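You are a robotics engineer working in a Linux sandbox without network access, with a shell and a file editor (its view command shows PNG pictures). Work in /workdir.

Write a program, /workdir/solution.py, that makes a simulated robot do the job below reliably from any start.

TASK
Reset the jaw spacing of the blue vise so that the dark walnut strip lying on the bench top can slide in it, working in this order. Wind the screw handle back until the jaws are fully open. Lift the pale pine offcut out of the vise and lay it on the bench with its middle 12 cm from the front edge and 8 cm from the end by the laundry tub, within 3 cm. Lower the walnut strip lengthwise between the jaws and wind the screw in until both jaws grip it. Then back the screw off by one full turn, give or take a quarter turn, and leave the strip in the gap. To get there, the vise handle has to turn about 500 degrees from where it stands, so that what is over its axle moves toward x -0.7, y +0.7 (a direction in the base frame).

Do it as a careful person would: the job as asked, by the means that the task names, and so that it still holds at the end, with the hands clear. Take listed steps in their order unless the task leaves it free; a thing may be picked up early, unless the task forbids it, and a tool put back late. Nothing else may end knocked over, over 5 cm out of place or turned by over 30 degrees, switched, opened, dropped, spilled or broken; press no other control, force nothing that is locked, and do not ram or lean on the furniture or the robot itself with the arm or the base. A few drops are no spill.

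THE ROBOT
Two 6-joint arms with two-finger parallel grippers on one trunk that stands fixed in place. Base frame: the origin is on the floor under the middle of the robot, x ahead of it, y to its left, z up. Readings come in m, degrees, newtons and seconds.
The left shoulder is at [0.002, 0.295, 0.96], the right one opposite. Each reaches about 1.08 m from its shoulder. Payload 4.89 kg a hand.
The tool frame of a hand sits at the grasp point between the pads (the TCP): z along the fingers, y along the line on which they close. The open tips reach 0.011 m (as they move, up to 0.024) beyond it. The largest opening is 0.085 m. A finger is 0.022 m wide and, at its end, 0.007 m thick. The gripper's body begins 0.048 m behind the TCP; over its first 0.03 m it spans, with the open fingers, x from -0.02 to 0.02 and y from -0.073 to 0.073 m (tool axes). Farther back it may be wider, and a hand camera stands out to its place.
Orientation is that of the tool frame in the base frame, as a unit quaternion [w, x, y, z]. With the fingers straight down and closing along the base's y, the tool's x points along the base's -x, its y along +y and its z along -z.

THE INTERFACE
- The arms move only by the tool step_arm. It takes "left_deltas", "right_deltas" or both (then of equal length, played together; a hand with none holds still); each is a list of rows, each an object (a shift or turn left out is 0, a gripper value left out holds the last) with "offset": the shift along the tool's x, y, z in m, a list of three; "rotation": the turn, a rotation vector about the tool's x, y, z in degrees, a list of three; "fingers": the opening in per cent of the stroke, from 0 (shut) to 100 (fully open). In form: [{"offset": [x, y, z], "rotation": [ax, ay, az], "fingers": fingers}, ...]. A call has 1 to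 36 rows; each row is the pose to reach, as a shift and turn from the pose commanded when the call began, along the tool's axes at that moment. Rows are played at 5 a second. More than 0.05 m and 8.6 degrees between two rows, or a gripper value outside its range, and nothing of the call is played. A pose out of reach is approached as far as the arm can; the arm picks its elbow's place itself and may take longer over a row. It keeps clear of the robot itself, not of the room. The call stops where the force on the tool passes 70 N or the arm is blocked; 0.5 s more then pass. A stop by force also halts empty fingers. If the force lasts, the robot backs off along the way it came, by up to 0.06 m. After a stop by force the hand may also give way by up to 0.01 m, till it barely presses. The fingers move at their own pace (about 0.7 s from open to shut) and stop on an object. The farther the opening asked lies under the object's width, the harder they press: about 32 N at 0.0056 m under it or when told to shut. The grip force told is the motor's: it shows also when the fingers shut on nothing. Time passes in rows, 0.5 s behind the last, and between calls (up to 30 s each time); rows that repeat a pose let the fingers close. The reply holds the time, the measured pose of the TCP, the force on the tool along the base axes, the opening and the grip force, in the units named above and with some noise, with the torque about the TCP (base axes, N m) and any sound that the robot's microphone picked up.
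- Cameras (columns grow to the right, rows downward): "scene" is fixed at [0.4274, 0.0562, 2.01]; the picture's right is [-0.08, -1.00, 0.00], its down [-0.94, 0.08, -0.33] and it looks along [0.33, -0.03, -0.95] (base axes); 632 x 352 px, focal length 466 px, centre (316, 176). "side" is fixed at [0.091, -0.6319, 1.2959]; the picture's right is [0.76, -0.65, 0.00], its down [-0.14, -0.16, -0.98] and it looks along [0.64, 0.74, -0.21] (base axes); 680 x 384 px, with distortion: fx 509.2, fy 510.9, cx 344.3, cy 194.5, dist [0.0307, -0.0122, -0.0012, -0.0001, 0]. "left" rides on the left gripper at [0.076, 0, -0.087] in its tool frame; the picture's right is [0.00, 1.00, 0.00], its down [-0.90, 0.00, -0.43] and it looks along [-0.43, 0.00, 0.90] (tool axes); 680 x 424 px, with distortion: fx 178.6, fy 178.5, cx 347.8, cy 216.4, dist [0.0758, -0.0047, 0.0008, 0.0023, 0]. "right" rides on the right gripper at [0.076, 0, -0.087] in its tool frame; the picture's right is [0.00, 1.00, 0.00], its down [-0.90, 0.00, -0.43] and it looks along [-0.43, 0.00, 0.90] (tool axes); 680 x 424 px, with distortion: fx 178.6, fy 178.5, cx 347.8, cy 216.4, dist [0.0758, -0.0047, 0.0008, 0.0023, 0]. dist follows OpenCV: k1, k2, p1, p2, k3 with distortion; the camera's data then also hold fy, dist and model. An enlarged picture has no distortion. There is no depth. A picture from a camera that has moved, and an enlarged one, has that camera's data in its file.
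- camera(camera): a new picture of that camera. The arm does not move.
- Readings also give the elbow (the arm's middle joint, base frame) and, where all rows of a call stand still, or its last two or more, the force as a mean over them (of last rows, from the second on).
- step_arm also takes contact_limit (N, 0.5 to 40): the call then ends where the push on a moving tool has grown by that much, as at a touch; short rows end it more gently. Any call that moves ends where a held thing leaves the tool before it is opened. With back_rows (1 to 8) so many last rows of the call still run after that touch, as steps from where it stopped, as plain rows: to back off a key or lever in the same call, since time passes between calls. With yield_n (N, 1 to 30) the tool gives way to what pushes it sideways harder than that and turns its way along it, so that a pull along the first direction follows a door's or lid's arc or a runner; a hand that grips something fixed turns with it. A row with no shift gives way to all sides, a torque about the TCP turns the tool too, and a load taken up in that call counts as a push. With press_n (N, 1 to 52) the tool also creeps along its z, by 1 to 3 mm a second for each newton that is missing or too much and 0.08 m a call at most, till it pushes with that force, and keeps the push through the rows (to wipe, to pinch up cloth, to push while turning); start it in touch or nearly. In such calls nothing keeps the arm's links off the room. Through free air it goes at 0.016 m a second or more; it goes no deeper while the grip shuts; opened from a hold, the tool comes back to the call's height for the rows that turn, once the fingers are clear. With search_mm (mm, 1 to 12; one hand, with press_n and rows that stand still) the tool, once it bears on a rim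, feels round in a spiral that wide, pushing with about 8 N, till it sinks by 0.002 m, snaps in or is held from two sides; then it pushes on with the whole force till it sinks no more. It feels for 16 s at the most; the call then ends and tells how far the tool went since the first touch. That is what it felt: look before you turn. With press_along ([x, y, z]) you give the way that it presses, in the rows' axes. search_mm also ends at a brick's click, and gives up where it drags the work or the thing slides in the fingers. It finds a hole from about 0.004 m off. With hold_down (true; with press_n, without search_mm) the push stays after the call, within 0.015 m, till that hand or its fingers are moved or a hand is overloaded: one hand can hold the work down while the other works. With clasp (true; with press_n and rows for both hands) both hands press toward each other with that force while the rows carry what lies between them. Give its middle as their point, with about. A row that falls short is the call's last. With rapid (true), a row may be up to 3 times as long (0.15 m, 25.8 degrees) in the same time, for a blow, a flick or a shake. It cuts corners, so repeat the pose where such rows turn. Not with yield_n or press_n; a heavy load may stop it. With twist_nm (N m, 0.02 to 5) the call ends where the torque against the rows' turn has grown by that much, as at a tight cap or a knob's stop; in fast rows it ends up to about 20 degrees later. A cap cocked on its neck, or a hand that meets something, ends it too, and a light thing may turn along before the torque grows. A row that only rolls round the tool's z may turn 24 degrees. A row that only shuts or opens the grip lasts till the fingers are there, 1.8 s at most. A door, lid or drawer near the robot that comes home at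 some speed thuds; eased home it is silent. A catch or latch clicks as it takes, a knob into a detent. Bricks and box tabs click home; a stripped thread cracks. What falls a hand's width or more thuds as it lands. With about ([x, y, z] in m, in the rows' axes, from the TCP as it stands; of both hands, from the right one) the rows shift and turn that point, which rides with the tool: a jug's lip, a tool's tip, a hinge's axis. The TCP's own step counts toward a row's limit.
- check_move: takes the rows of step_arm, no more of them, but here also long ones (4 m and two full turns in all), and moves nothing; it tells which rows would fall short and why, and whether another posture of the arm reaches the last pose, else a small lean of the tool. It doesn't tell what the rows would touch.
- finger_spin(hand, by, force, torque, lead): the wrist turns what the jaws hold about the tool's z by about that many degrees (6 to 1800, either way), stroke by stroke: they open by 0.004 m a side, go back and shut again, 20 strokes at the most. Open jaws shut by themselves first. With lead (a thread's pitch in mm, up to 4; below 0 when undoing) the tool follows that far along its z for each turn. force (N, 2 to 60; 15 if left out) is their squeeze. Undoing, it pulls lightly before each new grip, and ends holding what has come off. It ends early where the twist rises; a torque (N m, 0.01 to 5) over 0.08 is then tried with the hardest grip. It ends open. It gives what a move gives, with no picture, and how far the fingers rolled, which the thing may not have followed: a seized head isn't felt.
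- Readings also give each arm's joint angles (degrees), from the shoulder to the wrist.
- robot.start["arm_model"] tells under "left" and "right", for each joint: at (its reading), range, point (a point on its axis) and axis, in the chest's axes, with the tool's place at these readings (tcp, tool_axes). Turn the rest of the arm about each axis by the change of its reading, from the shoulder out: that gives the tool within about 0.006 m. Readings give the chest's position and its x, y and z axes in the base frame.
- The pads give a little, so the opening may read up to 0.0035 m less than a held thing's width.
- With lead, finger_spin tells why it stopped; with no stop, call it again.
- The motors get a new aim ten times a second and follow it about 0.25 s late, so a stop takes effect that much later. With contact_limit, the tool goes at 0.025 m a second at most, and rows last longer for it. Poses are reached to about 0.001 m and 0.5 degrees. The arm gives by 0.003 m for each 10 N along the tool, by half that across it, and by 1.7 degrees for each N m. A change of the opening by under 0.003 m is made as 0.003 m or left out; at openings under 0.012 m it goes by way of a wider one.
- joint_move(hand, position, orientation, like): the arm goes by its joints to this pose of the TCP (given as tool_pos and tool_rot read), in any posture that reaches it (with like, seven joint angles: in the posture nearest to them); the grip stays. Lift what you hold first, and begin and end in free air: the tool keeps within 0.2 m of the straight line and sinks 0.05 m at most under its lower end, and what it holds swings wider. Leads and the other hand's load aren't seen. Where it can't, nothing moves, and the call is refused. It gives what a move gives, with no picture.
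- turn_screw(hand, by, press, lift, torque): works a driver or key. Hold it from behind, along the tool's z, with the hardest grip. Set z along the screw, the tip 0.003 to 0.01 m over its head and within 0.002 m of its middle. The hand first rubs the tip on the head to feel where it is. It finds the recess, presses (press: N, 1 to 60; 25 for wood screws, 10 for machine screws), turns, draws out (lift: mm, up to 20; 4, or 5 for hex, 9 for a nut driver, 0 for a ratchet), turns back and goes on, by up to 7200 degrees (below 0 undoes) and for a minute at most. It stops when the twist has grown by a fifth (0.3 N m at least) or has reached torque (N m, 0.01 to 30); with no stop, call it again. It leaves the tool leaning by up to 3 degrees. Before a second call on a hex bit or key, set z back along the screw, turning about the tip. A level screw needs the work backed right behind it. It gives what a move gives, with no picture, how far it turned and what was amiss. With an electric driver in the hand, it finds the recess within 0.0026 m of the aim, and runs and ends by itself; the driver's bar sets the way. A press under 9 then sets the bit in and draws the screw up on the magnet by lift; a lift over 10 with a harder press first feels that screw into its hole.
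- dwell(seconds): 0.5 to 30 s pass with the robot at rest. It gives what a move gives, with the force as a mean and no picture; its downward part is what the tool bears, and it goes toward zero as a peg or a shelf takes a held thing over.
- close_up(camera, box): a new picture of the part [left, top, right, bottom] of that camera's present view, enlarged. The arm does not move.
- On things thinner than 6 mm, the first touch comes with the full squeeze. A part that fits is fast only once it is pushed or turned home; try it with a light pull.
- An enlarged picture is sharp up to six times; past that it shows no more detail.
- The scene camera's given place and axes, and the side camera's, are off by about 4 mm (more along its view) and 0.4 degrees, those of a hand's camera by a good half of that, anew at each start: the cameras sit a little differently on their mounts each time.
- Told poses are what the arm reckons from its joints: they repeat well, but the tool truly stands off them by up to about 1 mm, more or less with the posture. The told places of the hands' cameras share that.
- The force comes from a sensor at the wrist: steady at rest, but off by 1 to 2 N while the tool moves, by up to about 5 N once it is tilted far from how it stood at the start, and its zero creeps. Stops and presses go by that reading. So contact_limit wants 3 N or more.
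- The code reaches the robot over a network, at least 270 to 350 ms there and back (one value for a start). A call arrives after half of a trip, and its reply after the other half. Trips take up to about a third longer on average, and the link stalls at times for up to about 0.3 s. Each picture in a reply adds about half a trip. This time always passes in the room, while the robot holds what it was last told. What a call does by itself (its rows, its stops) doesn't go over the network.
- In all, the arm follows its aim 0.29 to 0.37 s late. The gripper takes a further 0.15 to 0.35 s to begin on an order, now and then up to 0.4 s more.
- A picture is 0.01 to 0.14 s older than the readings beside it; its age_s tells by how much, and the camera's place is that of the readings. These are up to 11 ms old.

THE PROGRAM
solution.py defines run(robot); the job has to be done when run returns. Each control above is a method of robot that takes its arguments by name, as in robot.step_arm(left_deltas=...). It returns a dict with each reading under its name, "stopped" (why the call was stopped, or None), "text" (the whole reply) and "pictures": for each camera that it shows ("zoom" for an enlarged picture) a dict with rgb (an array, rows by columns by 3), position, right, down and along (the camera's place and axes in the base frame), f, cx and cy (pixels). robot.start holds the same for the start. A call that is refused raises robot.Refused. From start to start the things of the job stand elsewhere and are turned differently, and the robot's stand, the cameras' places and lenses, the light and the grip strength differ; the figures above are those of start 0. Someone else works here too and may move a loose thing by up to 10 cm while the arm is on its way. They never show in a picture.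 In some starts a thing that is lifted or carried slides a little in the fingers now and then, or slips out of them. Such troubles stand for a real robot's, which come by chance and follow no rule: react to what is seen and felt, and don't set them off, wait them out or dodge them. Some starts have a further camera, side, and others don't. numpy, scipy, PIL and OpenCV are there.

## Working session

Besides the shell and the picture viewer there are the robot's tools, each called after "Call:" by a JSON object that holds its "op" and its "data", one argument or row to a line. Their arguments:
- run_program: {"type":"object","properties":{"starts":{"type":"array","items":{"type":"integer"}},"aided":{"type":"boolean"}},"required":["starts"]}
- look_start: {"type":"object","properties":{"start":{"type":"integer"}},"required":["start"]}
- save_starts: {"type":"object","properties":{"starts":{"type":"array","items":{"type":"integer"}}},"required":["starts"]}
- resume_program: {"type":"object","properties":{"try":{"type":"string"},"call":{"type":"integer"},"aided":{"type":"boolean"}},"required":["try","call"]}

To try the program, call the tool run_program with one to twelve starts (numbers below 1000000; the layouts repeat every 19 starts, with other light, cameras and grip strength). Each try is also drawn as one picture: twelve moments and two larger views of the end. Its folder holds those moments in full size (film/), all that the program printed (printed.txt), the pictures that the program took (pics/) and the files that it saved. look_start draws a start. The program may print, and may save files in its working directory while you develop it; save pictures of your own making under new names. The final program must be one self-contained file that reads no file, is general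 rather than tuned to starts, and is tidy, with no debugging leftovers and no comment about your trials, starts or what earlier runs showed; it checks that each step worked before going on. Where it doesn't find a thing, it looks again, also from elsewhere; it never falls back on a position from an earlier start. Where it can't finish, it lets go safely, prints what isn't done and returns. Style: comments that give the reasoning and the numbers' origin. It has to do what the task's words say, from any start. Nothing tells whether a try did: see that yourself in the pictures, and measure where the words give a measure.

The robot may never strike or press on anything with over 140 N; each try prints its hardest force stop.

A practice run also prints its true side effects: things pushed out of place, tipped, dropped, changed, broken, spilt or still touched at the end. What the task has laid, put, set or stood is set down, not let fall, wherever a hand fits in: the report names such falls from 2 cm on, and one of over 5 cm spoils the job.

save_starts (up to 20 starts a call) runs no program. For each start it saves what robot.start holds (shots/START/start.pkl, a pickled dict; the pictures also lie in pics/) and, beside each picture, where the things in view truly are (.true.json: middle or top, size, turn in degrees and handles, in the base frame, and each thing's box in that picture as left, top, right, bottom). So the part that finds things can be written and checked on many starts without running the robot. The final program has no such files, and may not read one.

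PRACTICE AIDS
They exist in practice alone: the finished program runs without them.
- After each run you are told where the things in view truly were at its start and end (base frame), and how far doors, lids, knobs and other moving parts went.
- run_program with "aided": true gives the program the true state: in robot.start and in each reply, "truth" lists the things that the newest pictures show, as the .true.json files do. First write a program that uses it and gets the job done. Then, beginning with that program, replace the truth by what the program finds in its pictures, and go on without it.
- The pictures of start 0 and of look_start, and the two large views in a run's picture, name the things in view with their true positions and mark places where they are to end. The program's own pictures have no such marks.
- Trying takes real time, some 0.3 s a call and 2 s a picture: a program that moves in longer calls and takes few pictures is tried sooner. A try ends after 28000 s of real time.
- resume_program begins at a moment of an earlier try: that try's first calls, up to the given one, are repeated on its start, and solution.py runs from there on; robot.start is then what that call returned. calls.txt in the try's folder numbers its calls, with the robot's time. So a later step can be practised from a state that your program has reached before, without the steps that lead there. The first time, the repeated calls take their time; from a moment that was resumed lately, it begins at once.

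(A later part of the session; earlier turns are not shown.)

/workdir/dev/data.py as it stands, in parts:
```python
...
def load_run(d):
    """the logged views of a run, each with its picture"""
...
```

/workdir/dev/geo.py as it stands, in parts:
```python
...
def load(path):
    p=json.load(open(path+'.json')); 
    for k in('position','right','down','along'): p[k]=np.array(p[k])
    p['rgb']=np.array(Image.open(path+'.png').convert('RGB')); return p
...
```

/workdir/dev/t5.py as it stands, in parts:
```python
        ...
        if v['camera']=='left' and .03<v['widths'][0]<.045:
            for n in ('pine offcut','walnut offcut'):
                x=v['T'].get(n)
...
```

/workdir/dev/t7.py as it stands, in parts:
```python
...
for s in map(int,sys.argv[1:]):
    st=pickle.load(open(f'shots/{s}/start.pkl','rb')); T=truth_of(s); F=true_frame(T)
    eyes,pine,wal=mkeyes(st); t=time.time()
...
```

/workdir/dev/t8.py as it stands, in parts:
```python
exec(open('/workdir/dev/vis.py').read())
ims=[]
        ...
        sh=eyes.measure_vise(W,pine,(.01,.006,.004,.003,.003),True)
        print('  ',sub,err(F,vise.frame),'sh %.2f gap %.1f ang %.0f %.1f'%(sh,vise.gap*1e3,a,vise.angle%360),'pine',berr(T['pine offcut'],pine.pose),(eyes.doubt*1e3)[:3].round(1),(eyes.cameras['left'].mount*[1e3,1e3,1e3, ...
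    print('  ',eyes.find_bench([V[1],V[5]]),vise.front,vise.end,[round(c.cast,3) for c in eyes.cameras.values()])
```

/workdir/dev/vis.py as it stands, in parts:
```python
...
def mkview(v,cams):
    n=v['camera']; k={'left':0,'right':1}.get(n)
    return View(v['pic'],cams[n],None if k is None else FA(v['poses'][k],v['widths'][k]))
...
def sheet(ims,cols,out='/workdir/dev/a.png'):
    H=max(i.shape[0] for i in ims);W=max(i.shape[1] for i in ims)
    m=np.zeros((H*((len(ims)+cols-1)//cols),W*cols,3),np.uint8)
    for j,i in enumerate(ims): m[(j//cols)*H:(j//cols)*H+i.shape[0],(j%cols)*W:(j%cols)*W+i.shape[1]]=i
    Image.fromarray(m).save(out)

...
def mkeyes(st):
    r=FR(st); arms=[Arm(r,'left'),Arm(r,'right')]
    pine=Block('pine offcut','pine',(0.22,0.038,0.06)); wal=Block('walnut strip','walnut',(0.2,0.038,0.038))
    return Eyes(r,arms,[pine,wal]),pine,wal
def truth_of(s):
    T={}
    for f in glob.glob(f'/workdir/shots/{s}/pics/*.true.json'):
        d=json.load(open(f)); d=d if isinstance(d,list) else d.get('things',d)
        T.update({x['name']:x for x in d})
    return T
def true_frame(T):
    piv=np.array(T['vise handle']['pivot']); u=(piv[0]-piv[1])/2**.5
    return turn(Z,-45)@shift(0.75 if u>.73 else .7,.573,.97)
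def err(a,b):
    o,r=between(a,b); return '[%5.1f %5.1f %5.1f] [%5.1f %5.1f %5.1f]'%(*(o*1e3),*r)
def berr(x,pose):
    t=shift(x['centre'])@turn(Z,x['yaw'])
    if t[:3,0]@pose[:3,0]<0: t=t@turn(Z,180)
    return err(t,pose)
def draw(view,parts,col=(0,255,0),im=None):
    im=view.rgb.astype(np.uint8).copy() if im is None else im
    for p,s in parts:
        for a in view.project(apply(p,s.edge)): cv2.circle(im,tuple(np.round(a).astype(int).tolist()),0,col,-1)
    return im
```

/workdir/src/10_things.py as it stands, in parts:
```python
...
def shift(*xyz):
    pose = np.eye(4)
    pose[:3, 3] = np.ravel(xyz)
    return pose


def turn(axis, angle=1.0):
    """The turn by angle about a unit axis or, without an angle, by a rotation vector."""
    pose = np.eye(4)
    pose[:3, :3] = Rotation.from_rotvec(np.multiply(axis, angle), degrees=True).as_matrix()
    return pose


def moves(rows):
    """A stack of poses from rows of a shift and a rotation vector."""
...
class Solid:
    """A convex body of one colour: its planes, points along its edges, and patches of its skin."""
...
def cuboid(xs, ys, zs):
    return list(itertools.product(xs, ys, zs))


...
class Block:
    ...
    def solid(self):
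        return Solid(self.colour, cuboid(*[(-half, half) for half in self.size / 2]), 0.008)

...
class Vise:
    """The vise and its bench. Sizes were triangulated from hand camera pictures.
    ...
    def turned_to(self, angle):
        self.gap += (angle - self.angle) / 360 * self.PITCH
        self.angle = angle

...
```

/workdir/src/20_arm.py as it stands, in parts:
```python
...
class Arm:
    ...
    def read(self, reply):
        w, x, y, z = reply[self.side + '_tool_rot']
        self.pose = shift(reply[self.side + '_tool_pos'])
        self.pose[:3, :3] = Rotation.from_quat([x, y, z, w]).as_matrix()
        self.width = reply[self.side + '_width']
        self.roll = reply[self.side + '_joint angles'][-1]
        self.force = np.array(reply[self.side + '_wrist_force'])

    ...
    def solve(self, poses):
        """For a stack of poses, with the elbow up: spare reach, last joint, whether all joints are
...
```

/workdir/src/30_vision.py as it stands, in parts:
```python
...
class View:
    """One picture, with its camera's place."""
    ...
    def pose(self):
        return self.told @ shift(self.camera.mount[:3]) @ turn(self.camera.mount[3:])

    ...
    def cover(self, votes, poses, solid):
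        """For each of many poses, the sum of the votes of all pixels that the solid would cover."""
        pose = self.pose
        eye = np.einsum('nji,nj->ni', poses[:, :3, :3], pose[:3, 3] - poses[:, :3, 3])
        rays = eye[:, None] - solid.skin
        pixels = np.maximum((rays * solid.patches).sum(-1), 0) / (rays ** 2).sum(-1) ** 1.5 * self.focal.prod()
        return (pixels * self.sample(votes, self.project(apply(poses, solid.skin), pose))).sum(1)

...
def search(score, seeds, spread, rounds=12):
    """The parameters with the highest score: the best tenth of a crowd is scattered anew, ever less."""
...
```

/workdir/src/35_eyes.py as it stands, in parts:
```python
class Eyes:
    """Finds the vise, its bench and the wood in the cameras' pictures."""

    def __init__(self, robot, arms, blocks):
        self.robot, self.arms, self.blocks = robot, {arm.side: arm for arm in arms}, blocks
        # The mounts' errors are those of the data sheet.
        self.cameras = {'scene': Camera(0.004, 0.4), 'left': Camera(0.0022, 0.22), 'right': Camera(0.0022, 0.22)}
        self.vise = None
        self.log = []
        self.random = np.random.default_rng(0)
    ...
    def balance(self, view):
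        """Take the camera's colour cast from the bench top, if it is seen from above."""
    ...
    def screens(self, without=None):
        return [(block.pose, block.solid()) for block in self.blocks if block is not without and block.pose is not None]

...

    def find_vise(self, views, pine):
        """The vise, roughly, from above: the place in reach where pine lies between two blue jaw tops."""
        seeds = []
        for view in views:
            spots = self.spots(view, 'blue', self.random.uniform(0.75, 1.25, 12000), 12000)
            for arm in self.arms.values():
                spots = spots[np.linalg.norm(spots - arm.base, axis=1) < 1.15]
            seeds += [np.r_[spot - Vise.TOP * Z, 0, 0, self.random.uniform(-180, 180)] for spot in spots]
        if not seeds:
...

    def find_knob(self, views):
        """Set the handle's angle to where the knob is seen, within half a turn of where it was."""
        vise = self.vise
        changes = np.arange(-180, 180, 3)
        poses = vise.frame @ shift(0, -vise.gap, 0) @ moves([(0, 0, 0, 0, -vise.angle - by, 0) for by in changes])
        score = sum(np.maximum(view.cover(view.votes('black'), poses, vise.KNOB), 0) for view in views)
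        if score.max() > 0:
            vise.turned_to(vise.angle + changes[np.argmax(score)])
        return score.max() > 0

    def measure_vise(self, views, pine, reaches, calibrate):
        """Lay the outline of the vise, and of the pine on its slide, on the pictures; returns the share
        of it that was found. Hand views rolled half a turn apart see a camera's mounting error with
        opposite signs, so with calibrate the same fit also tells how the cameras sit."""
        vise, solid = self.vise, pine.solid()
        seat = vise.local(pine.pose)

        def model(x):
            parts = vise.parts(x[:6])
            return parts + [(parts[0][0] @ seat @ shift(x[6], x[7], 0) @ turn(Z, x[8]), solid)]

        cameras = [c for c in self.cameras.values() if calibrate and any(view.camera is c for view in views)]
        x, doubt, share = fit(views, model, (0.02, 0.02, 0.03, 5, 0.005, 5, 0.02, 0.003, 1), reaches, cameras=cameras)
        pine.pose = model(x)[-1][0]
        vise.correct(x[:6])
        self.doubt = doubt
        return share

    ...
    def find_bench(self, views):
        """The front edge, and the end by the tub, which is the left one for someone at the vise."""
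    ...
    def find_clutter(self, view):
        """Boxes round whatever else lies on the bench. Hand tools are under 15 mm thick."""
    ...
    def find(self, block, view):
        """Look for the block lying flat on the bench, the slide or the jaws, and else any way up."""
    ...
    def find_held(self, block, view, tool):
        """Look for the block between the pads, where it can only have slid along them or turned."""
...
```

```bash
cd /workdir; python3 - <<'E'
s=open('src/35_eyes.py').read()
a=s.index('    def find_vise'); b=s.index('    def find_knob')
s=s[:a]+'''    def find_vise(self, view, pine):
        """The vise, roughly, from afar: the place in reach where pine lies between two blue jaw tops."""
        spots = self.spots(view, 'blue', self.random.uniform(0.75, 1.25, 12000), 12000)
        for arm in self.arms.values():
            spots = spots[np.linalg.norm(spots - arm.base, axis=1) < 1.15]
        if not len(spots):
            return False
        seeds = np.c_[spots - Vise.TOP * Z, self.random.uniform(-180, 180, spots.shape) * Z]
        gap = pine.size[1] + 0.002
        seat = shift(0, -gap / 2, Vise.FLOOR + pine.size[2] / 2)
        top = Solid('blue', cuboid((-0.053, 0.053), (-0.013, 0.013), (Vise.TOP - 0.003, Vise.TOP)))
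        parts = [(seat, pine.solid()), (shift(0, 0.02, 0), top), (shift(0, -gap - 0.02, 0), top)]
        votes = {colour: view.votes(colour) for colour in ('pine', 'blue')}

        def score(x):       # the weakest of the three counts extra: walls have pine, the robot has blue
            pixels = np.array([view.cover(votes[solid.colour], moves(x) @ pose, solid) for pose, solid in parts])
            return np.where(x[:, 2] < 1.2, pixels.sum(0) + 3 * pixels.min(0), -np.inf)

        frame = moves([search(score, seeds, (0.015, 0.015, 0.04, 0, 0, 12))[0]])[0]
        if frame[:2, 1] @ frame[:2, 3] < 0:     # the tops look alike either way round; the handle faces the robot
            frame = frame @ shift(0, -gap, 0) @ turn(Z, 180)
        # Colour tells the distance only to a tenth, so the outline is tried from several.
        tries = []
        for farther in (-0.03, 0, 0.04, 0.08, 0.12):
            self.vise = Vise(shift(farther * (frame[:3, 3] - view.pose[:3, 3])) @ frame)
            self.vise.gap, pine.pose = gap, self.vise.frame @ seat
            self.balance(view)
            tries.append((self.measure_vise([view], pine, (0.015, 0.012, 0.01, 0.006)), self.vise, pine.pose))
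        share, self.vise, pine.pose = max(tries, key=lambda item: item[0])
        self.log.append([round(t[0], 2) for t in tries])
        return share > 0.4

'''+s[b:]
s=s.replace("reaches, calibrate):","reaches, calibrate=False):")
open('src/35_eyes.py','w').write(s)
E
cat > dev/t6.py <<'E'
exec(open('/workdir/dev/vis.py').read())
ims=[]
for s in map(int,sys.argv[1:]):
    st=pickle.load(open(f'shots/{s}/start.pkl','rb')); T=truth_of(s); F=true_frame(T)
    eyes,pine,wal=mkeyes(st); t=time.time()
    v=View(st['pictures']['scene'],eyes.cameras['scene'])
    ok0=eyes.find_vise(v,pine); vise=eyes.vise; t1=time.time()-t
    vise.end,vise.front=(.45-(.75 if s%19==14 else .7)),-.053
    ok=eyes.find(wal,v)
    eyes.find_clutter(v)
    print(s,ok0,err(F,vise.frame),'gap %.1f'%(vise.gap*1e3),'cast %.3f'%eyes.cameras['scene'].cast,ok and berr(T['walnut offcut'],wal.pose),json.dumps(eyes.log),len(vise.clutter),'%.1f'%t1,flush=True)
    im=draw(v,vise.parts()+eyes.screens()); ims.append(draw(v,[(p,Solid(None,cuboid(*[(-h,h) for h in hs]))) for p,hs in vise.clutter],(255,0,255),im))
sheet(ims[-12:],3)
E
sleep 20; ls shots; python3 dev/t6.py $(seq 0 56)
```

```text
0
1
10
11
12
13
14
15
16
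17
18
19
2
20
21
22
23
24
25
26
27
28
29
3
30
31
32
33
34
35
36
37
38
39
4
40
41
42
43
44
45
46
47
48
49
5
50
51
52
53
54
55
56
6
7
8
9
0 True [  6.6  -1.8  -6.0] [  0.0  -0.0  -0.1] gap 41.0 cast 0.011 [  2.7   6.7  -6.0] [  0.0  -0.0  -0.2] [[0.71, 0.72, 0.73, 0.73, 0.73], [0, -0.051, 0.9]] 3 2.2
1 True [  2.2  -4.6  -4.1] [  0.0  -0.0  -0.3] gap 40.8 cast 0.018 [ -1.0  -3.8  -4.1] [ -0.0  -0.0  -0.9] [[0.7, 0.7, 0.71, 0.71, 0.67], [0, -0.051, 0.95]] 4 3.2
2 True [ 13.5  10.7 -11.3] [  0.0  -0.0   0.1] gap 41.8 cast 0.009 [ 14.9  14.1 -11.3] [  0.0  -0.0   0.1] [[0.68, 0.69, 0.68, 0.7, 0.7], [0, -0.051, 0.92]] 3 2.4
3 True [  1.4  -7.1   2.7] [  0.0  -0.0  -0.2] gap 40.1 cast -0.020 [  1.1  -4.9   2.7] [  0.0   0.0   0.0] [[0.42, 0.45, 0.65, 0.65, 0.65], [0, -0.051, 0.9]] 3 1.8
4 True [ -4.5  -6.7   8.4] [  0.0  -0.0  -0.5] gap 39.8 cast 0.011 [  7.6  -4.9   8.4] [  0.0  -0.0  -0.5] [[0.74, 0.74, 0.74, 0.74, 0.74], [0, -0.051, 0.88]] 3 3.4
5 True [ -1.5   3.4   0.8] [  0.0  -0.0  -0.4] gap 39.9 cast -0.001 [  2.1  -1.6   0.8] [ -0.0   0.0  -0.6] [[0.67, 0.7, 0.69, 0.68, 0.68], [0, -0.051, 0.82]] 3 2.6
6 True [  3.2  -6.1  -1.1] [  0.0  -0.0  -0.2] gap 41.0 cast -0.014 [  1.8  -7.7  -1.1] [  0.0   0.0  -0.2] [[0.69, 0.71, 0.72, 0.73, 0.73], [0, -0.051, 0.92]] 4 2.1
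7 True [  1.9  -6.2   1.1] [  0.0  -0.0  -0.4] gap 39.9 cast -0.003 [  4.6  -4.9   1.1] [  0.0   0.0  -0.4] [[0.8, 0.81, 0.81, 0.8, 0.79], [0, -0.051, 0.94]] 3 2.9
8 True [-16.1  -5.2  21.1] [  0.0  -0.0  -0.4] gap 38.7 cast 0.016 [-11.4  -9.8  21.1] [  0.0   0.0  -0.0] [[0.69, 0.69, 0.66, 0.67, 0.66], [0, -0.051, 0.87]] 3 2.0
9 True [  5.1   4.4  -2.6] [  0.0  -0.0   0.2] gap 40.8 cast 0.015 [  1.0   7.4  -2.6] [  0.0  -0.0   0.9] [[0.67, 0.67, 0.68, 0.68, 0.68], [0, -0.051, 0.92]] 3 2.8
10 True [ 17.9   6.8   6.9] [  0.0  -0.0   0.1] gap 41.2 cast -0.021 [ 17.1 -11.8   6.9] [ -0.0  -0.0  -0.1] [[0.74, 0.76, 0.78, 0.79, 0.8], [0, -0.051, 0.95]] 3 1.9
11 True [ -2.1   2.1 -21.0] [  0.0  -0.0  -0.2] gap 40.9 cast 0.000 [ -2.7   8.8 -21.0] [  0.0  -0.0  -0.4] [[0.75, 0.75, 0.75, 0.76, 0.74], [0, -0.051, 0.94]] 4 3.2
12 True [ 10.5   9.0 -12.8] [  0.0  -0.0   0.1] gap 42.0 cast -0.035 [ 17.2   2.4 -12.8] [  0.0  -0.0  -0.4] [[0.66, 0.67, 0.67, 0.68, 0.69], [0, -0.051, 0.91]] 4 1.8
13 True [ -9.6   1.8   3.3] [  0.0  -0.0  -0.3] gap 40.1 cast -0.005 [ -8.1   0.0   3.3] [  0.0   0.0  -0.7] [[0.75, 0.76, 0.76, 0.74, 0.74], [0, -0.051, 0.91]] 3 2.9
14 True [  8.2   1.0  -3.2] [  0.0  -0.0  -0.6] gap 41.3 cast 0.028 [ 11.8   2.6  -3.2] [  0.0  -0.0  -0.9] [[0.58, 0.6, 0.61, 0.63, 0.63], [0, -0.051, 0.93]] 4 2.4
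15 True [  0.0  -2.9  12.1] [  0.0  -0.0  -0.2] gap 39.8 cast 0.016 [  3.6  -2.4  12.1] [  0.0   0.0  -0.3] [[0.65, 0.64, 0.63, 0.62, 0.59], [0, -0.051, 0.88]] 3 2.8
16 True [  2.1   6.6 -22.9] [  0.0  -0.0   0.3] gap 40.4 cast 0.008 [  1.8  11.2 -22.9] [ -0.0  -0.0   0.2] [[0.67, 0.66, 0.69, 0.67, 0.7], [0, -0.051, 0.92]] 3 2.4
17 True [  1.0  12.5 -18.6] [  0.0  -0.0  -0.1] gap 43.6 cast 0.007 [  9.4  11.3 -18.6] [  0.0  -0.0  -0.7] [[0.62, 0.62, 0.61, 0.63, 0.63], [0, -0.051, 0.92]] 3 2.6
18 True [ -5.2 -10.6  -5.7] [  0.0  -0.0  -0.0] gap 40.8 cast 0.003 [ -3.9 -11.7  -5.7] [  0.0   0.0  -0.5] [[0.61, 0.64, 0.65, 0.64, 0.65], [0, -0.051, 0.91]] 3 2.9
19 True [ -4.6   1.3 -10.6] [  0.0  -0.0   0.5] gap 40.9 cast 0.035 [ -5.5  -4.6 -10.6] [  0.0   0.0   0.2] [[0.81, 0.82, 0.79, 0.77, 0.77], [0, -0.051, 0.89]] 3 2.5
20 True [  0.3   1.9  -8.4] [  0.0  -0.0   0.3] gap 41.0 cast 0.032 [  4.0   3.0  -8.4] [ -0.0  -0.0  -1.4] [[0.81, 0.81, 0.8, 0.81, 0.81], [0, -0.051, 0.89]] 4 2.9
21 True [ 14.6   0.9  -9.3] [  0.0  -0.0  -0.2] gap 41.4 cast 0.013 [ 15.8   4.2  -9.3] [  0.0  -0.0   0.1] [[0.67, 0.71, 0.73, 0.74, 0.74], [0, -0.051, 0.93]] 3 2.4
22 True [ -5.6  -8.9  16.9] [  0.0  -0.0  -0.1] gap 40.8 cast 0.004 [ -7.2 -15.0  16.9] [  0.0   0.0   0.3] [[0.6, 0.62, 0.61, 0.6, 0.6], [0, -0.051, 0.87]] 3 1.5
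23 True [  3.1   0.2 -10.5] [  0.0  -0.0   0.4] gap 41.8 cast -0.003 [ -2.1   3.5 -10.5] [  0.0   0.0  -0.2] [[0.66, 0.66, 0.67, 0.66, 0.68], [0, -0.051, 0.86]] 3 2.1
24 True [ -8.1  -1.7  -8.9] [  0.0  -0.0   0.3] gap 40.4 cast 0.017 [ -0.7  -8.5  -8.9] [  0.0   0.0  -0.2] [[0.69, 0.7, 0.7, 0.71, 0.7], [0, -0.051, 0.93]] 3 2.7
25 True [  1.1  -2.0  -2.9] [  0.0  -0.0  -0.2] gap 41.1 cast -0.026 [  1.4  -2.6  -2.9] [  0.0   0.0  -0.3] [[0.53, 0.72, 0.74, 0.77, 0.78], [0, -0.051, 0.88]] 4 2.7
26 True [ 14.4  12.4 -16.7] [  0.0  -0.0  -0.2] gap 41.2 cast 0.003 [ 14.9  18.4 -16.7] [  0.0  -0.0   0.0] [[0.7, 0.71, 0.72, 0.75, 0.72], [0, -0.051, 0.85]] 3 1.7
27 True [-13.1  -5.3  16.3] [  0.0  -0.0  -0.0] gap 37.3 cast -0.003 [ -9.2  -1.3  16.3] [ -0.0   0.0   0.1] [[0.7, 0.69, 0.69, 0.69, 0.69], [0, -0.051, 0.89]] 3 2.1
28 True [ -4.6   0.7 -17.3] [  0.0  -0.0   0.0] gap 41.3 cast -0.003 [ -4.5   1.1 -17.3] [  0.0   0.0   0.3] [[0.69, 0.7, 0.71, 0.71, 0.72], [0, -0.051, 0.92]] 3 3.0
29 True [ -3.7   0.9   0.4] [  0.0  -0.0  -0.1] gap 40.5 cast 0.009 [  1.9   5.0   0.4] [ -0.0  -0.0  -0.3] [[0.77, 0.78, 0.79, 0.78, 0.79], [0, -0.051, 0.91]] 4 3.0
30 True [  7.4   4.7  -2.2] [  0.0  -0.0   0.2] gap 41.3 cast -0.006 [  7.2   7.0  -2.2] [  0.0  -0.0   0.6] [[0.62, 0.63, 0.64, 0.65, 0.64], [0, -0.051, 0.89]] 3 2.1
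31 True [ -8.0   3.8   4.7] [  0.0  -0.0  -0.3] gap 40.0 cast -0.016 [ -1.2   5.7   4.7] [  0.0   0.0  -0.4] [[0.84, 0.84, 0.85, 0.84, 0.85], [0, -0.051, 0.94]] 4 2.8
32 True [ -5.1  -2.5  12.5] [  0.0  -0.0  -0.1] gap 39.8 cast -0.016 [ -1.9  -4.8  12.5] [  0.0   0.0  -0.1] [[0.84, 0.83, 0.84, 0.84, 0.84], [0, -0.051, 0.93]] 3 2.9
33 True [  8.3  -3.1  -7.2] [  0.0  -0.0   0.3] gap 41.7 cast 0.017 [  6.4  -4.8  -7.2] [  0.0  -0.0   0.1] [[0.68, 0.68, 0.68, 0.7, 0.7], [0, -0.051, 0.94]] 3 2.4
34 True [  0.6  -3.4  -0.7] [  0.0  -0.0  -0.3] gap 40.1 cast 0.004 [  3.3  -1.4  -0.7] [  0.0  -0.0  -0.1] [[0.64, 0.66, 0.66, 0.64, 0.59], [0, -0.051, 0.92]] 3 2.3
35 True [  1.6  -1.0  -2.3] [  0.0  -0.0  -0.3] gap 41.0 cast -0.006 [  3.2   0.8  -2.3] [  0.0   0.0   0.2] [[0.52, 0.63, 0.7, 0.71, 0.71], [0, -0.051, 0.87]] 3 1.7
36 True [  7.1  -9.5  -5.3] [  0.0  -0.0   0.3] gap 40.8 cast 0.018 [ -1.2 -11.5  -5.3] [  0.0  -0.0   0.0] [[0.65, 0.67, 0.69, 0.67, 0.62], [0, -0.051, 0.96]] 6 3.0
37 True [  5.4   4.2 -14.9] [  0.0  -0.0   0.3] gap 40.9 cast 0.030 [  4.6   6.6 -14.9] [  0.0  -0.0   0.2] [[0.73, 0.74, 0.74, 0.74, 0.7], [0, -0.051, 0.94]] 3 1.9
38 True [  4.0  -1.4  -4.9] [  0.0  -0.0  -0.3] gap 40.8 cast -0.008 [ -0.0   6.3  -4.9] [  0.0  -0.0  -0.4] [[0.86, 0.86, 0.86, 0.86, 0.87], [0, -0.051, 0.91]] 3 2.3
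39 True [ -4.2  -6.8 -10.9] [  0.0  -0.0   0.2] gap 41.1 cast 0.010 [ -6.4   3.0 -10.9] [  0.0  -0.0   0.1] [[0.75, 0.75, 0.75, 0.76, 0.7], [0, -0.051, 0.96]] 4 2.0
40 True [ -1.0  -5.6  -1.9] [  0.0  -0.0  -0.4] gap 38.1 cast 0.010 [  1.7  -1.9  -1.9] [  0.0   0.0  -0.3] [[0.68, 0.7, 0.7, 0.7, 0.69], [0, -0.051, 0.86]] 3 2.2
41 True [  2.7  -2.1  -6.1] [  0.0  -0.0  -0.0] gap 40.4 cast 0.009 [  3.4  -4.4  -6.1] [  0.0   0.0   0.3] [[0.72, 0.74, 0.75, 0.75, 0.74], [0, -0.051, 0.93]] 3 1.9
42 True [ -7.5   0.3   2.8] [  0.0  -0.0   0.1] gap 40.2 cast -0.024 [ -3.4  -6.6   2.8] [  0.0   0.0  -0.4] [[0.59, 0.83, 0.86, 0.87, 0.86], [0, -0.051, 0.87]] 3 2.7
43 True [  6.2   5.5   1.2] [  0.0  -0.0  -0.1] gap 41.2 cast 0.011 [  8.5  -7.8   1.2] [ -0.0  -0.0  -0.3] [[0.71, 0.72, 0.72, 0.73, 0.72], [0, -0.051, 0.88]] 3 2.8
44 True [ -4.3  -3.0  15.5] [  0.0  -0.0  -0.1] gap 39.3 cast 0.001 [ -4.2  -4.6  15.5] [  0.0   0.0   0.3] [[0.72, 0.73, 0.72, 0.71, 0.71], [0, -0.051, 0.9]] 4 2.8
45 True [ 10.4  -2.2  -4.6] [  0.0  -0.0  -0.3] gap 41.6 cast 0.010 [ 11.1  -0.7  -4.6] [  0.0  -0.0  -0.3] [[0.66, 0.67, 0.68, 0.69, 0.69], [0, -0.051, 0.92]] 3 2.4
46 True [ -0.5   0.4 -22.9] [  0.0  -0.0   0.1] gap 39.8 cast -0.019 [ -0.9   5.4 -22.9] [  0.0  -0.0  -0.1] [[0.62, 0.72, 0.76, 0.77, 0.77], [0, -0.051, 0.93]] 3 1.9
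47 True [ -6.4  -0.2   4.6] [  0.0  -0.0  -0.2] gap 40.3 cast -0.010 [ -4.9  -1.4   4.6] [  0.0   0.0   0.3] [[0.72, 0.74, 0.75, 0.75, 0.75], [0, -0.051, 0.91]] 3 2.8
48 True [ -8.1   1.0 -11.5] [  0.0  -0.0  -0.2] gap 40.7 cast -0.012 [  0.3   7.1 -11.5] [  0.0  -0.0  -0.3] [[0.64, 0.64, 0.64, 0.68, 0.67], [0, -0.051, 0.93]] 4 2.1
49 True [  5.3  -1.1  -1.6] [  0.0  -0.0  -0.2] gap 40.2 cast 0.011 [  6.9  -1.4  -1.6] [  0.0   0.0   0.3] [[0.68, 0.69, 0.68, 0.68, 0.68], [0, -0.051, 0.94]] 3 2.1
50 True [  3.2  -1.7  -3.5] [  0.0  -0.0  -0.4] gap 41.1 cast 0.013 [  4.0  -1.8  -3.5] [  0.0  -0.0  -0.2] [[0.66, 0.66, 0.67, 0.68, 0.69], [0, -0.051, 0.93]] 4 2.6
51 True [ 15.2  -0.6  -7.2] [  0.0  -0.0   0.1] gap 40.2 cast 0.014 [ 13.9   6.6  -7.2] [ -0.0   0.0  -0.1] [[0.74, 0.75, 0.74, 0.74, 0.61], [0, -0.051, 0.92]] 3 2.4
52 True [  0.9   2.3  -8.6] [  0.0  -0.0   0.0] gap 40.1 cast 0.026 [  2.6   2.8  -8.6] [  0.0   0.0  -0.2] [[0.66, 0.65, 0.67, 0.67, 0.65], [0, -0.051, 0.95]] 4 2.8
53 True [  4.1   8.3  -2.6] [  0.0  -0.0  -0.1] gap 41.3 cast -0.004 [ -3.3  12.2  -2.6] [  0.0   0.0  -0.4] [[0.66, 0.67, 0.67, 0.69, 0.68], [0, -0.051, 0.91]] 3 2.9
54 True [  4.1   9.2  -4.7] [  0.0  -0.0   0.3] gap 42.7 cast -0.022 [  3.7   9.8  -4.7] [  0.0   0.0   0.3] [[0.62, 0.63, 0.63, 0.62, 0.64], [0, -0.051, 0.88]] 3 2.2
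55 True [ 17.7  11.6 -19.7] [  0.0  -0.0   0.1] gap 41.9 cast 0.001 [ 22.9   3.2 -19.7] [  0.0  -0.0  -0.1] [[0.55, 0.66, 0.75, 0.76, 0.76], [0, -0.051, 0.94]] 4 1.7
56 True [  5.7   2.1  -8.8] [  0.0  -0.0   0.3] gap 41.5 cast 0.006 [  4.6   5.3  -8.8] [ -0.0   0.0  -0.1] [[0.67, 0.67, 0.68, 0.69, 0.68], [0, -0.051, 0.92]] 3 2.4
```

```bash
cd /workdir; cat > dev/t8.py <<'E'
exec(open('/workdir/dev/vis.py').read())
ims=[]
for run in sys.argv[1:]:
    L=load_run(run); s=int(run.split('start')[1]); st=pickle.load(open(f'shots/{s%19}/start.pkl','rb')); T=L[0]['T']; F=true_frame(T)
    eyes,pine,wal=mkeyes(st); t=time.time()
    V=[mkview(v,eyes.cameras) for v in L if v['tag']=='survey']
    eyes.find_vise(V[0],pine); vise=eyes.vise; print(run,err(F,vise.frame))
    eyes.balance(V[5]); eyes.find_knob(V[5:6]); 
    sh=eyes.measure_vise([V[0],V[5]],pine,(.025,.015,.01,.006),False); print('  ',err(F,vise.frame),sh,vise.angle%360,eyes.find_bench(V[5:6]),vise.front,vise.end)
    for v in V: eyes.balance(v)
    base=(vise.frame,vise.gap,vise.angle,pine.pose)
    for sub in ([0,1,2,3,4,5,6],[5,6],[2,4,5,6],[0,2,4,5,6]):
        vise.frame,vise.gap,vise.angle,pine.pose=base
        for c in eyes.cameras.values(): c.mount=np.zeros(6)
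        W=[V[i] for i in sub]; t=time.time(); eyes.find_knob([w for w in W if w is not V[0]]); a=vise.angle%360
        sh=eyes.measure_vise(W,pine,(.01,.006,.004,.003,.003),True)
        print('  ',sub,err(F,vise.frame),'sh %.2f gap %.1f ang %.0f %.1f'%(sh,vise.gap*1e3,a,vise.angle%360),'pine',berr(T['pine offcut'],pine.pose),(eyes.doubt*1e3)[:3].round(1),(eyes.cameras['left'].mount*[1e3,1e3,1e3,1,1,1]).round(2),'%.1f'%(time.time()-t))
    print('  ',eyes.find_bench([V[1],V[5]]),vise.front,vise.end,[round(c.cast,3) for c in eyes.cameras.values()])
    vise.front,vise.end=-.053,-.25
    eyes.find(wal,V[0]); now=499.8
    for v in L:
        if v['tag'] in('start','survey'): continue
        if 'vise handle' in v['T']:
            n=v['T']['vise handle']['now']; vise.turned_to(vise.angle+now-n); now=n
        if v['camera']=='right': continue
        w=mkview(v,eyes.cameras); eyes.balance(w)
        for b,n in((pine,'pine offcut'),(wal,'walnut offcut')):
            x=v['T'].get(n); eyes.log=[]; t=time.time()
            held=x and v['widths'][0]<.045 and abs(np.linalg.solve(v['poses'][0],shift(x['centre']))[1,3])<.003
            if held and v['camera']=='left':
                if getattr(b,'held',None) is None: b.pose=shift(x['centre'])@turn(Z,x['yaw'])@shift(.01,0,.005)@turn(Y,5)
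                else: b.pose=v['poses'][0]@b.held
                ok=eyes.find_held(b,w,v['poses'][0]); b.held=np.linalg.solve(v['poses'][0],b.pose)
            elif v['camera']=='left' and v['widths'][0]<.045: continue
            else:
                b.held=None; keep=b.pose; ok=eyes.find(b,w)
            print('    ',os.path.basename(v['file']),n[:4],'seen' if x else 'unseen',ok and x and berr(x,b.pose),x and x['tilt'],json.dumps(eyes.log),'%.1f'%(time.time()-t),flush=True)
            if not held and x and (v['camera']=='scene' or not ok): b.pose=shift(x['centre'])@turn(Z,x['yaw']) if keep is None or np.linalg.norm(keep[:3,3]-x['centre'])>.01 else keep
E
python3 dev/t8.py runs/015_start1 > /tmp/o1 2>&1 & python3 dev/t8.py runs/015_start2 > /tmp/o2 2>&1; wait; cat /tmp/o1 /tmp/o2
```

```text
runs/015_start1 [  5.1  -4.4 -13.2] [  0.0  -0.0  -0.2]
   [  1.4  -0.8  -1.0] [  0.0  -0.0   0.3] 0.648491879350348 219.2811950059421 False -0.06 -0.5
   [0, 1, 2, 3, 4, 5, 6] [  1.5  -0.1  -1.6] [  0.0  -0.0   0.1] sh 0.69 gap 40.8 ang 219 219.9 pine [  1.5  -1.4  -1.6] [  0.0  -0.0  -0.2] [0.4 0.4 0.4] [-0.02  0.02  1.33  0.   -0.01  0.04] 1.4
   [5, 6] [  1.2  -0.2  -2.1] [  0.0  -0.0   0.2] sh 0.74 gap 40.9 ang 216 219.4 pine [  1.3  -1.6  -2.1] [  0.0  -0.0  -0.2] [1.7 0.5 2.5] [-0.08  0.31  0.96 -0.02 -0.01 -0.02] 0.3
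   [2, 4, 5, 6] [  1.3  -0.2  -1.7] [  0.0  -0.0   0.1] sh 0.66 gap 40.8 ang 216 219.7 pine [  1.2  -1.7  -1.7] [  0.0  -0.0  -0.2] [0.5 0.5 0.4] [-0.05  0.39  0.92 -0.02 -0.01 -0.02] 0.5
   [0, 2, 4, 5, 6] [  1.2  -0.2  -1.7] [  0.0  -0.0   0.1] sh 0.69 gap 40.7 ang 216 219.8 pine [  1.2  -1.7  -1.7] [  0.0  -0.0  -0.2] [0.5 0.4 0.4] [-0.06  0.38  0.95 -0.01 -0.01 -0.02] 1.2
   True -0.054 -0.2500000000000001 [0.018, 0.006, 0.0]
     062_left.png pine seen [  1.2  -1.9  -1.7] [  0.0  -0.0  -0.5] 0 [[0, 0.06, 0.85]] 0.7
     062_left.png waln seen [200.1 -558.8  -1.7] [ -0.0  -0.0 -53.9] 0 [[0, -0.051, 0.32], [0, 0.049, 0.0], [0, 0.099, 0.0], [0, 0.03, 0.08]] 1.7
     064_scene.png pine seen [ 64.7  -3.5  33.0] [ -1.4  59.2  -0.1] 0 [[0, 0.06, 0.22], [0, 0.11, 0.18], [0, -0.04, 0.46], [90, 0.049, 0.12], [90, 0.099, 0.04], [90, -0.051, 0.28], [0, 0.03, 0.9]] 4.5
     064_scene.png waln seen [  1.4  -0.7  -1.7] [  0.0  -0.0  -0.6] 0 [[0, -0.051, 0.96]] 0.5
     068_left.png pine seen [  1.1  -1.1  -1.7] [ -0.0   0.0  -0.1] 0 [[0, 0.06, 0.92]] 0.7
     068_left.png waln seen [  0.8  -0.0  -1.7] [  0.0   0.0  -0.1] 0 [[0, -0.051, 0.93]] 0.6
     069_scene.png pine seen [ 55.1  -1.5  11.9] [  0.2  49.4   0.2] 0 [[0, 0.06, 0.2], [0, 0.11, 0.17], [0, -0.04, 0.38], [90, 0.049, 0.13], [90, 0.099, 0.0], [90, -0.051, 0.22], [0, 0.03, 0.56]] 4.5
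     069_scene.png waln seen [  1.4  -0.9  -1.7] [ -0.0  -0.0  -0.7] 0 [[0, -0.051, 0.95]] 0.5
     071_left.png pine seen [  0.8  -0.8  -1.7] [ -0.0  -0.0   0.1] 0 [[0, 0.06, 0.92]] 0.7
     071_left.png waln seen [  1.5   0.9  -1.7] [  0.0   0.0  -0.3] 0 [[0, -0.051, 0.92]] 0.5
     072_scene.png pine seen [ 50.4  -2.9  30.8] [ -1.3  51.5  -0.2] 0 [[0, 0.06, 0.19], [0, 0.11, 0.17], [0, -0.04, 0.3], [90, 0.049, 0.0], [90, 0.099, 0.0], [90, -0.051, 0.21], [0, 0.03, 0.59]] 4.4
     072_scene.png waln seen [  1.4  -1.0  -1.7] [  0.0  -0.0  -0.3] 0 [[0, -0.051, 0.95]] 0.5
     077_left.png pine seen False 0 [["held", 0.0]] 0.7
     081_left.png pine seen [ 18.8   0.1  -0.7] [ -0.3  -2.1   0.1] 4 [["held", 0.94]] 0.8
     083_left.png pine seen False 0 [["held", 0.0]] 0.7
     087_left.png pine seen [ -0.6  -0.4  -1.7] [  0.0   0.0  -0.1] 0 [[0, -0.04, 0.92]] 0.8
     087_left.png waln seen [  0.6  -1.1  -1.7] [ -0.0   0.0   0.0] 0 [[0, -0.051, 0.9]] 0.5
     088_scene.png pine seen [ -0.8  -1.2  -1.7] [ -0.0  -0.0  -0.1] 0 [[0, -0.04, 0.86]] 0.7
     088_scene.png waln seen [  1.5  -0.8  -1.7] [  0.0  -0.0  -0.6] 0 [[0, -0.051, 0.79]] 0.5
     090_left.png pine seen [ -1.2  -0.3  -1.7] [ -0.0   0.0  -0.1] 0 [[0, -0.04, 0.84]] 0.8
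     090_left.png waln seen [ -0.5  -0.9  -1.7] [  0.0   0.0  -0.0] 0 [[0, -0.051, 0.94]] 0.5
     091_left.png pine seen [ -1.3  -0.3  -1.7] [ -0.0   0.0  -0.1] 0 [[0, -0.04, 0.86]] 0.7
     091_left.png waln seen [ -0.6  -0.9  -1.7] [  0.0   0.0   0.0] 0 [[0, -0.051, 0.9]] 0.5
     092_scene.png pine seen [ 13.8  -4.2 -16.3] [ -0.1 -48.4   8.4] 0 [[0, -0.04, 0.4], [0, 0.06, 0.0], [0, 0.11, 0.0], [90, -0.051, 0.2], [90, 0.049, 0.0], [90, 0.099, 0.0], [0, 0.03, 0.58]] 3.0
     092_scene.png waln seen [  1.4  -0.9  -1.7] [  0.0  -0.0  -0.3] 0 [[0, -0.051, 0.96]] 0.5
     095_left.png pine seen False 0 [[0, -0.04, 0.06], [0, 0.06, 0.0], [0, 0.11, 0.0], [90, -0.051, 0.03], [90, 0.049, 0.0], [90, 0.099, 0.0], [0, 0.03, 0.0]] 2.3
     095_left.png waln seen [  0.9  -1.4  -1.7] [  0.0  -0.0  -0.2] 0 [[0, -0.051, 0.9]] 0.5
     096_scene.png pine seen [-16.1  -5.0 -15.4] [-19.0  51.1  -1.0] 0 [[0, -0.04, 0.52], [0, 0.06, 0.0], [0, 0.11, 0.0], [90, -0.051, 0.2], [90, 0.049, 0.0], [90, 0.099, 0.0], [0, 0.03, 0.77]] 2.0
     096_scene.png waln seen [ 42.3  -3.2  15.6] [ -1.8  43.3  -0.6] 0 [[0, -0.051, 0.29], [0, 0.049, 0.0], [0, 0.099, 0.0], [0, 0.03, 0.77]] 0.9
     098_left.png pine seen False 0 [[0, -0.04, 0.05], [0, 0.06, 0.0], [0, 0.11, 0.0], [90, -0.051, 0.06], [90, 0.049, 0.0], [90, 0.099, 0.0], [0, 0.03, 0.0]] 2.3
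     098_left.png waln seen [  1.5  -1.3  -1.7] [  0.0  -0.0  -0.1] 0 [[0, -0.051, 0.91]] 0.5
     099_scene.png pine seen [-14.8  -0.1   6.6] [ -0.1  51.8  -8.8] 0 [[0, -0.04, 0.54], [0, 0.06, 0.0], [0, 0.11, 0.0], [90, -0.051, 0.23], [90, 0.049, 0.0], [90, 0.099, 0.0], [0, 0.03, 0.78]] 3.0
     099_scene.png waln seen [ 26.2  -3.4  41.5] [ -3.0  40.8  -0.5] 0 [[0, -0.051, 0.33], [0, 0.049, 0.0], [0, 0.099, 0.0], [0, 0.03, 0.75]] 1.0
     104_left.png waln seen [  4.0  -0.6  -1.7] [  0.0   3.4  -0.2] 4 [["held", 0.85]] 0.4
     106_left.png waln seen False 0 [["held", 0.07]] 0.4
     109_left.png waln seen False 0 [["held", 0.15]] 0.4
     112_left.png pine seen [ -0.5  -0.4  -1.7] [ -0.0  -0.0   0.2] 0 [[0, -0.04, 0.99]] 0.8
     112_left.png waln seen [  2.4  -0.1  -1.7] [  0.0   0.0   0.3] 0 [[0, 0.049, 0.89]] 0.4
     113_scene.png pine seen [ 22.6  -2.2  -3.2] [  0.7 -56.4   9.5] 0 [[0, -0.04, 0.45], [0, 0.06, 0.0], [0, 0.11, 0.0], [90, -0.051, 0.2], [90, 0.049, 0.0], [90, 0.099, 0.0], [0, 0.03, 0.75]] 2.0
     113_scene.png waln seen [ 42.8   0.4   9.5] [ -0.1  42.6  -0.5] 0 [[0, 0.049, 0.37], [0, 0.099, 0.33], [0, -0.051, 0.46], [0, 0.03, 0.92]] 1.8
     155_left.png pine seen [ -0.5  -0.4  -1.7] [ -0.0  -0.0   0.2] 0 [[0, -0.04, 0.99]] 0.8
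     155_left.png waln seen [  2.4  -0.5  -1.7] [  0.0   0.0   0.0] 0 [[0, 0.049, 0.7]] 0.4
     182_left.png pine seen [ -0.5  -0.4  -1.7] [ -0.0  -0.0   0.2] 0 [[0, -0.04, 0.98]] 0.8
     182_left.png waln seen [  2.4   0.0  -1.7] [  0.0   0.0   0.2] 0 [[0, 0.049, 0.84]] 0.4
     183_scene.png pine seen [ 40.1   8.2  52.5] [ -2.4  63.3  -8.9] 0 [[0, -0.04, 0.45], [0, 0.06, 0.0], [0, 0.11, 0.0], [90, -0.051, 0.2], [90, 0.049, 0.0], [90, 0.099, 0.0], [0, 0.03, 0.93]] 2.0
     183_scene.png waln seen [ 40.7   0.1  15.5] [  1.4  42.9  -0.5] 0 [[0, 0.049, 0.35], [0, 0.099, 0.32], [0, -0.051, 0.52], [0, 0.03, 0.9]] 1.9
runs/015_start2 [ 14.0  11.1 -12.6] [  0.0  -0.0   0.2]
   [  7.5  -1.0  10.5] [  0.0  -0.0   0.8] 0.5565312843029637 182.88856203578015 False -0.06 -0.5
   [0, 1, 2, 3, 4, 5, 6] [  0.4  -1.3  -0.5] [  0.0  -0.0   0.3] sh 0.68 gap 40.7 ang 201 214.9 pine [  0.4  -2.4  -0.5] [  0.0  -0.0  -0.2] [0.4 0.4 0.5] [ 0.79  0.23  5.01 -0.01  0.1   0.  ] 1.7
   [5, 6] [  4.9  -1.1  -0.1] [  0.0  -0.0   0.4] sh 0.61 gap 40.9 ang 201 203.9 pine [ -0.8  -2.5  -0.1] [  0.0  -0.0  -0.3] [1.8 0.5 2.6] [ 0.84  0.86  2.63 -0.06  0.04  0.01] 0.3
   [2, 4, 5, 6] [ -0.2  -1.5   1.1] [  0.0  -0.0   0.0] sh 0.56 gap 40.4 ang 201 203.7 pine [ -0.5  -2.5   1.1] [  0.0  -0.0  -0.4] [0.6 0.4 0.5] [ 0.9   0.11  2.54 -0.01  0.03 -0.  ] 0.5
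   [0, 2, 4, 5, 6] [ -0.2  -1.4   1.2] [  0.0  -0.0   0.0] sh 0.61 gap 40.5 ang 201 206.6 pine [ -0.4  -2.4   1.2] [  0.0  -0.0  -0.4] [0.5 0.4 0.4] [ 0.88  0.12  2.39 -0.01  0.03  0.  ] 1.1
   True -0.053 -0.2510000000000001 [0.01, 0.017, 0.0]
     062_left.png pine seen [ -1.8  -2.6   1.2] [  0.0  -0.0  -0.6] 0 [[0, 0.06, 0.93]] 0.7
     062_left.png waln seen [ -2.0  -0.3   1.2] [ -0.0   0.0  -1.1] 0 [[0, -0.051, 0.87]] 0.5
     063_scene.png pine seen [  0.9  -1.6   1.2] [  0.0   0.0   0.3] 0 [[0, 0.06, 0.74]] 0.6
     063_scene.png waln seen [  1.6  -1.9   1.2] [  0.0   0.0   0.7] 0 [[0, -0.051, 0.39], [0, 0.049, 0.0], [0, 0.099, 0.0], [0, 0.03, 0.36]] 1.0
     067_left.png pine seen [ -0.6  -2.3   1.2] [ -0.0  -0.0   0.0] 0 [[0, 0.06, 0.94]] 0.7
     067_left.png waln seen [ -0.0   0.7   1.2] [  0.0  -0.0  -0.6] 0 [[0, -0.051, 0.93]] 0.5
     068_scene.png pine seen [  0.8  -1.8   1.2] [  0.0   0.0   0.4] 0 [[0, 0.06, 0.73]] 0.7
     068_scene.png waln seen [-83.1 -46.1  97.6] [-54.5  35.7  61.1] 0 [[0, -0.051, 0.26], [0, 0.049, 0.0], [0, 0.099, 0.0], [0, 0.03, 0.69]] 1.0
     070_left.png pine seen [ -1.3  -2.9   1.2] [ -0.0  -0.0   0.1] 0 [[0, 0.06, 0.96]] 0.7
     070_left.png waln seen [ -0.2   1.5   1.2] [  0.0  -0.0  -0.4] 0 [[0, -0.051, 0.87]] 0.5
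     071_scene.png pine seen [  0.6  -1.9   1.2] [  0.0   0.0   0.6] 0 [[0, 0.06, 0.7]] 0.6
     071_scene.png waln seen [  1.9  -1.0   1.2] [  0.0   0.0   0.3] 0 [[0, -0.051, 0.52], [0, 0.049, 0.0], [0, 0.099, 0.0], [0, 0.03, 0.5]] 1.0
     076_left.png pine seen False 0 [["held", 0.0]] 0.7
     080_left.png pine seen False 0 [["held", 0.0]] 0.8
     082_left.png pine seen [ 20.8  -0.2   2.7] [ -0.0   0.6   0.1] 0 [["held", 0.96]] 0.8
     086_left.png pine seen [ -1.3   0.6   1.2] [ -0.0   0.0  -0.3] 0 [[0, -0.04, 0.95]] 0.8
     086_left.png waln seen [  3.2   0.4   1.2] [  0.0  -0.0  -0.1] 0 [[0, -0.051, 0.9]] 0.5
     087_scene.png pine seen [ -1.5  -0.6   1.2] [ -0.0   0.0  -0.5] 0 [[0, -0.04, 0.93]] 0.7
     087_scene.png waln seen [  0.8  -1.6   1.2] [  0.0  -0.0   0.5] 0 [[0, -0.051, 0.65]] 0.5
     089_left.png pine seen [ -0.2   2.1   1.2] [  0.0  -0.0  -0.4] 0 [[0, -0.04, 0.93]] 0.8
     089_left.png waln seen [ -0.7   0.7   1.2] [  0.0   0.0   0.1] 0 [[0, -0.051, 0.94]] 0.5
     090_left.png pine seen [ -0.3   2.0   1.2] [  0.0  -0.0  -0.5] 0 [[0, -0.04, 0.92]] 0.8
     090_left.png waln seen [ -0.6   0.8   1.2] [  0.0  -0.0   0.1] 0 [[0, -0.051, 0.93]] 0.5
     091_scene.png pine seen [-335.3 -174.0 162.4] [-36.8 -16.2  58.3] 0 [[0, -0.04, 0.24], [0, 0.06, 0.0], [0, 0.11, 0.0], [90, -0.051, 0.16], [90, 0.049, 0.0], [90, 0.099, 0.0], [0, 0.03, 0.54]] 2.2
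     091_scene.png waln seen [  1.3  -1.9   1.2] [  0.0   0.0   1.0] 0 [[0, -0.051, 0.62]] 0.5
     095_left.png pine seen [ -2.1   2.8   1.2] [ -0.0  -0.0  -0.7] 0 [[0, -0.04, 0.9]] 0.8
     095_left.png waln seen [  1.3  -1.8   1.2] [  0.0  -0.0   0.0] 0 [[0, -0.051, 0.95]] 0.5
     096_scene.png pine seen [ -1.8  -0.6   1.2] [ -0.0   0.0  -0.5] 0 [[0, -0.04, 0.98]] 0.7
     096_scene.png waln seen [  1.8  -1.1   1.2] [  0.0   0.0   0.1] 0 [[0, -0.051, 0.8]] 0.5
     098_left.png pine seen [ -1.9   2.7   1.2] [ -0.0  -0.0  -0.5] 0 [[0, -0.04, 0.94]] 0.8
     098_left.png waln seen [  1.4  -1.6   1.2] [  0.0  -0.0   0.0] 0 [[0, -0.051, 0.94]] 0.5
     099_scene.png pine seen [ -1.7  -0.6   1.2] [ -0.0   0.0  -0.5] 0 [[0, -0.04, 0.98]] 0.7
     099_scene.png waln seen [  1.7  -1.1   1.2] [  0.0   0.0  -0.0] 0 [[0, -0.051, 0.71]] 0.5
     104_left.png waln seen False 0 [["held", 0.17]] 0.5
     106_left.png waln seen False 0 [["held", 0.13]] 0.5
     109_left.png waln seen False 0 [["held", 0.13]] 0.5
     112_left.png pine seen [ -0.8   2.3   1.2] [ -0.0  -0.0  -0.2] 0 [[0, -0.04, 0.99]] 0.8
     112_left.png waln seen [ -0.5   2.1   1.2] [ -0.0   0.0  -0.2] 0 [[0, 0.049, 0.94]] 0.5
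     113_scene.png pine seen [-330.8 -172.3 147.6] [-48.3   0.4  60.7] 0 [[0, -0.04, 0.26], [0, 0.06, 0.0], [0, 0.11, 0.0], [90, -0.051, 0.29], [90, 0.049, 0.0], [90, 0.099, 0.0], [0, 0.03, 0.62]] 2.2
     113_scene.png waln seen [  0.5   2.3   1.2] [ -0.0  -0.0   0.6] 0 [[0, 0.049, 0.65]] 0.5
     155_left.png pine seen [ -0.7   2.3   1.2] [ -0.0  -0.0  -0.2] 0 [[0, -0.04, 0.99]] 0.8
     155_left.png waln seen [  0.0   1.4   1.2] [ -0.0   0.0  -0.0] 0 [[0, 0.049, 0.82]] 0.4
     182_left.png pine seen [ -0.7   2.3   1.2] [ -0.0  -0.0  -0.2] 0 [[0, -0.04, 0.99]] 0.8
     182_left.png waln seen [ -0.2   1.6   1.2] [ -0.0   0.0   0.0] 0 [[0, 0.049, 0.78]] 0.4
     183_scene.png pine seen [-312.9 -140.2 143.6] [  3.7  30.4  50.2] 0 [[0, -0.04, 0.29], [0, 0.06, 0.0], [0, 0.11, 0.0], [90, -0.051, 0.28], [90, 0.049, 0.0], [90, 0.099, 0.0], [0, 0.03, 0.58]] 2.1
     183_scene.png waln seen [  0.5   1.4   1.2] [ -0.0  -0.0   0.4] 0 [[0, 0.049, 0.64]] 0.5
```

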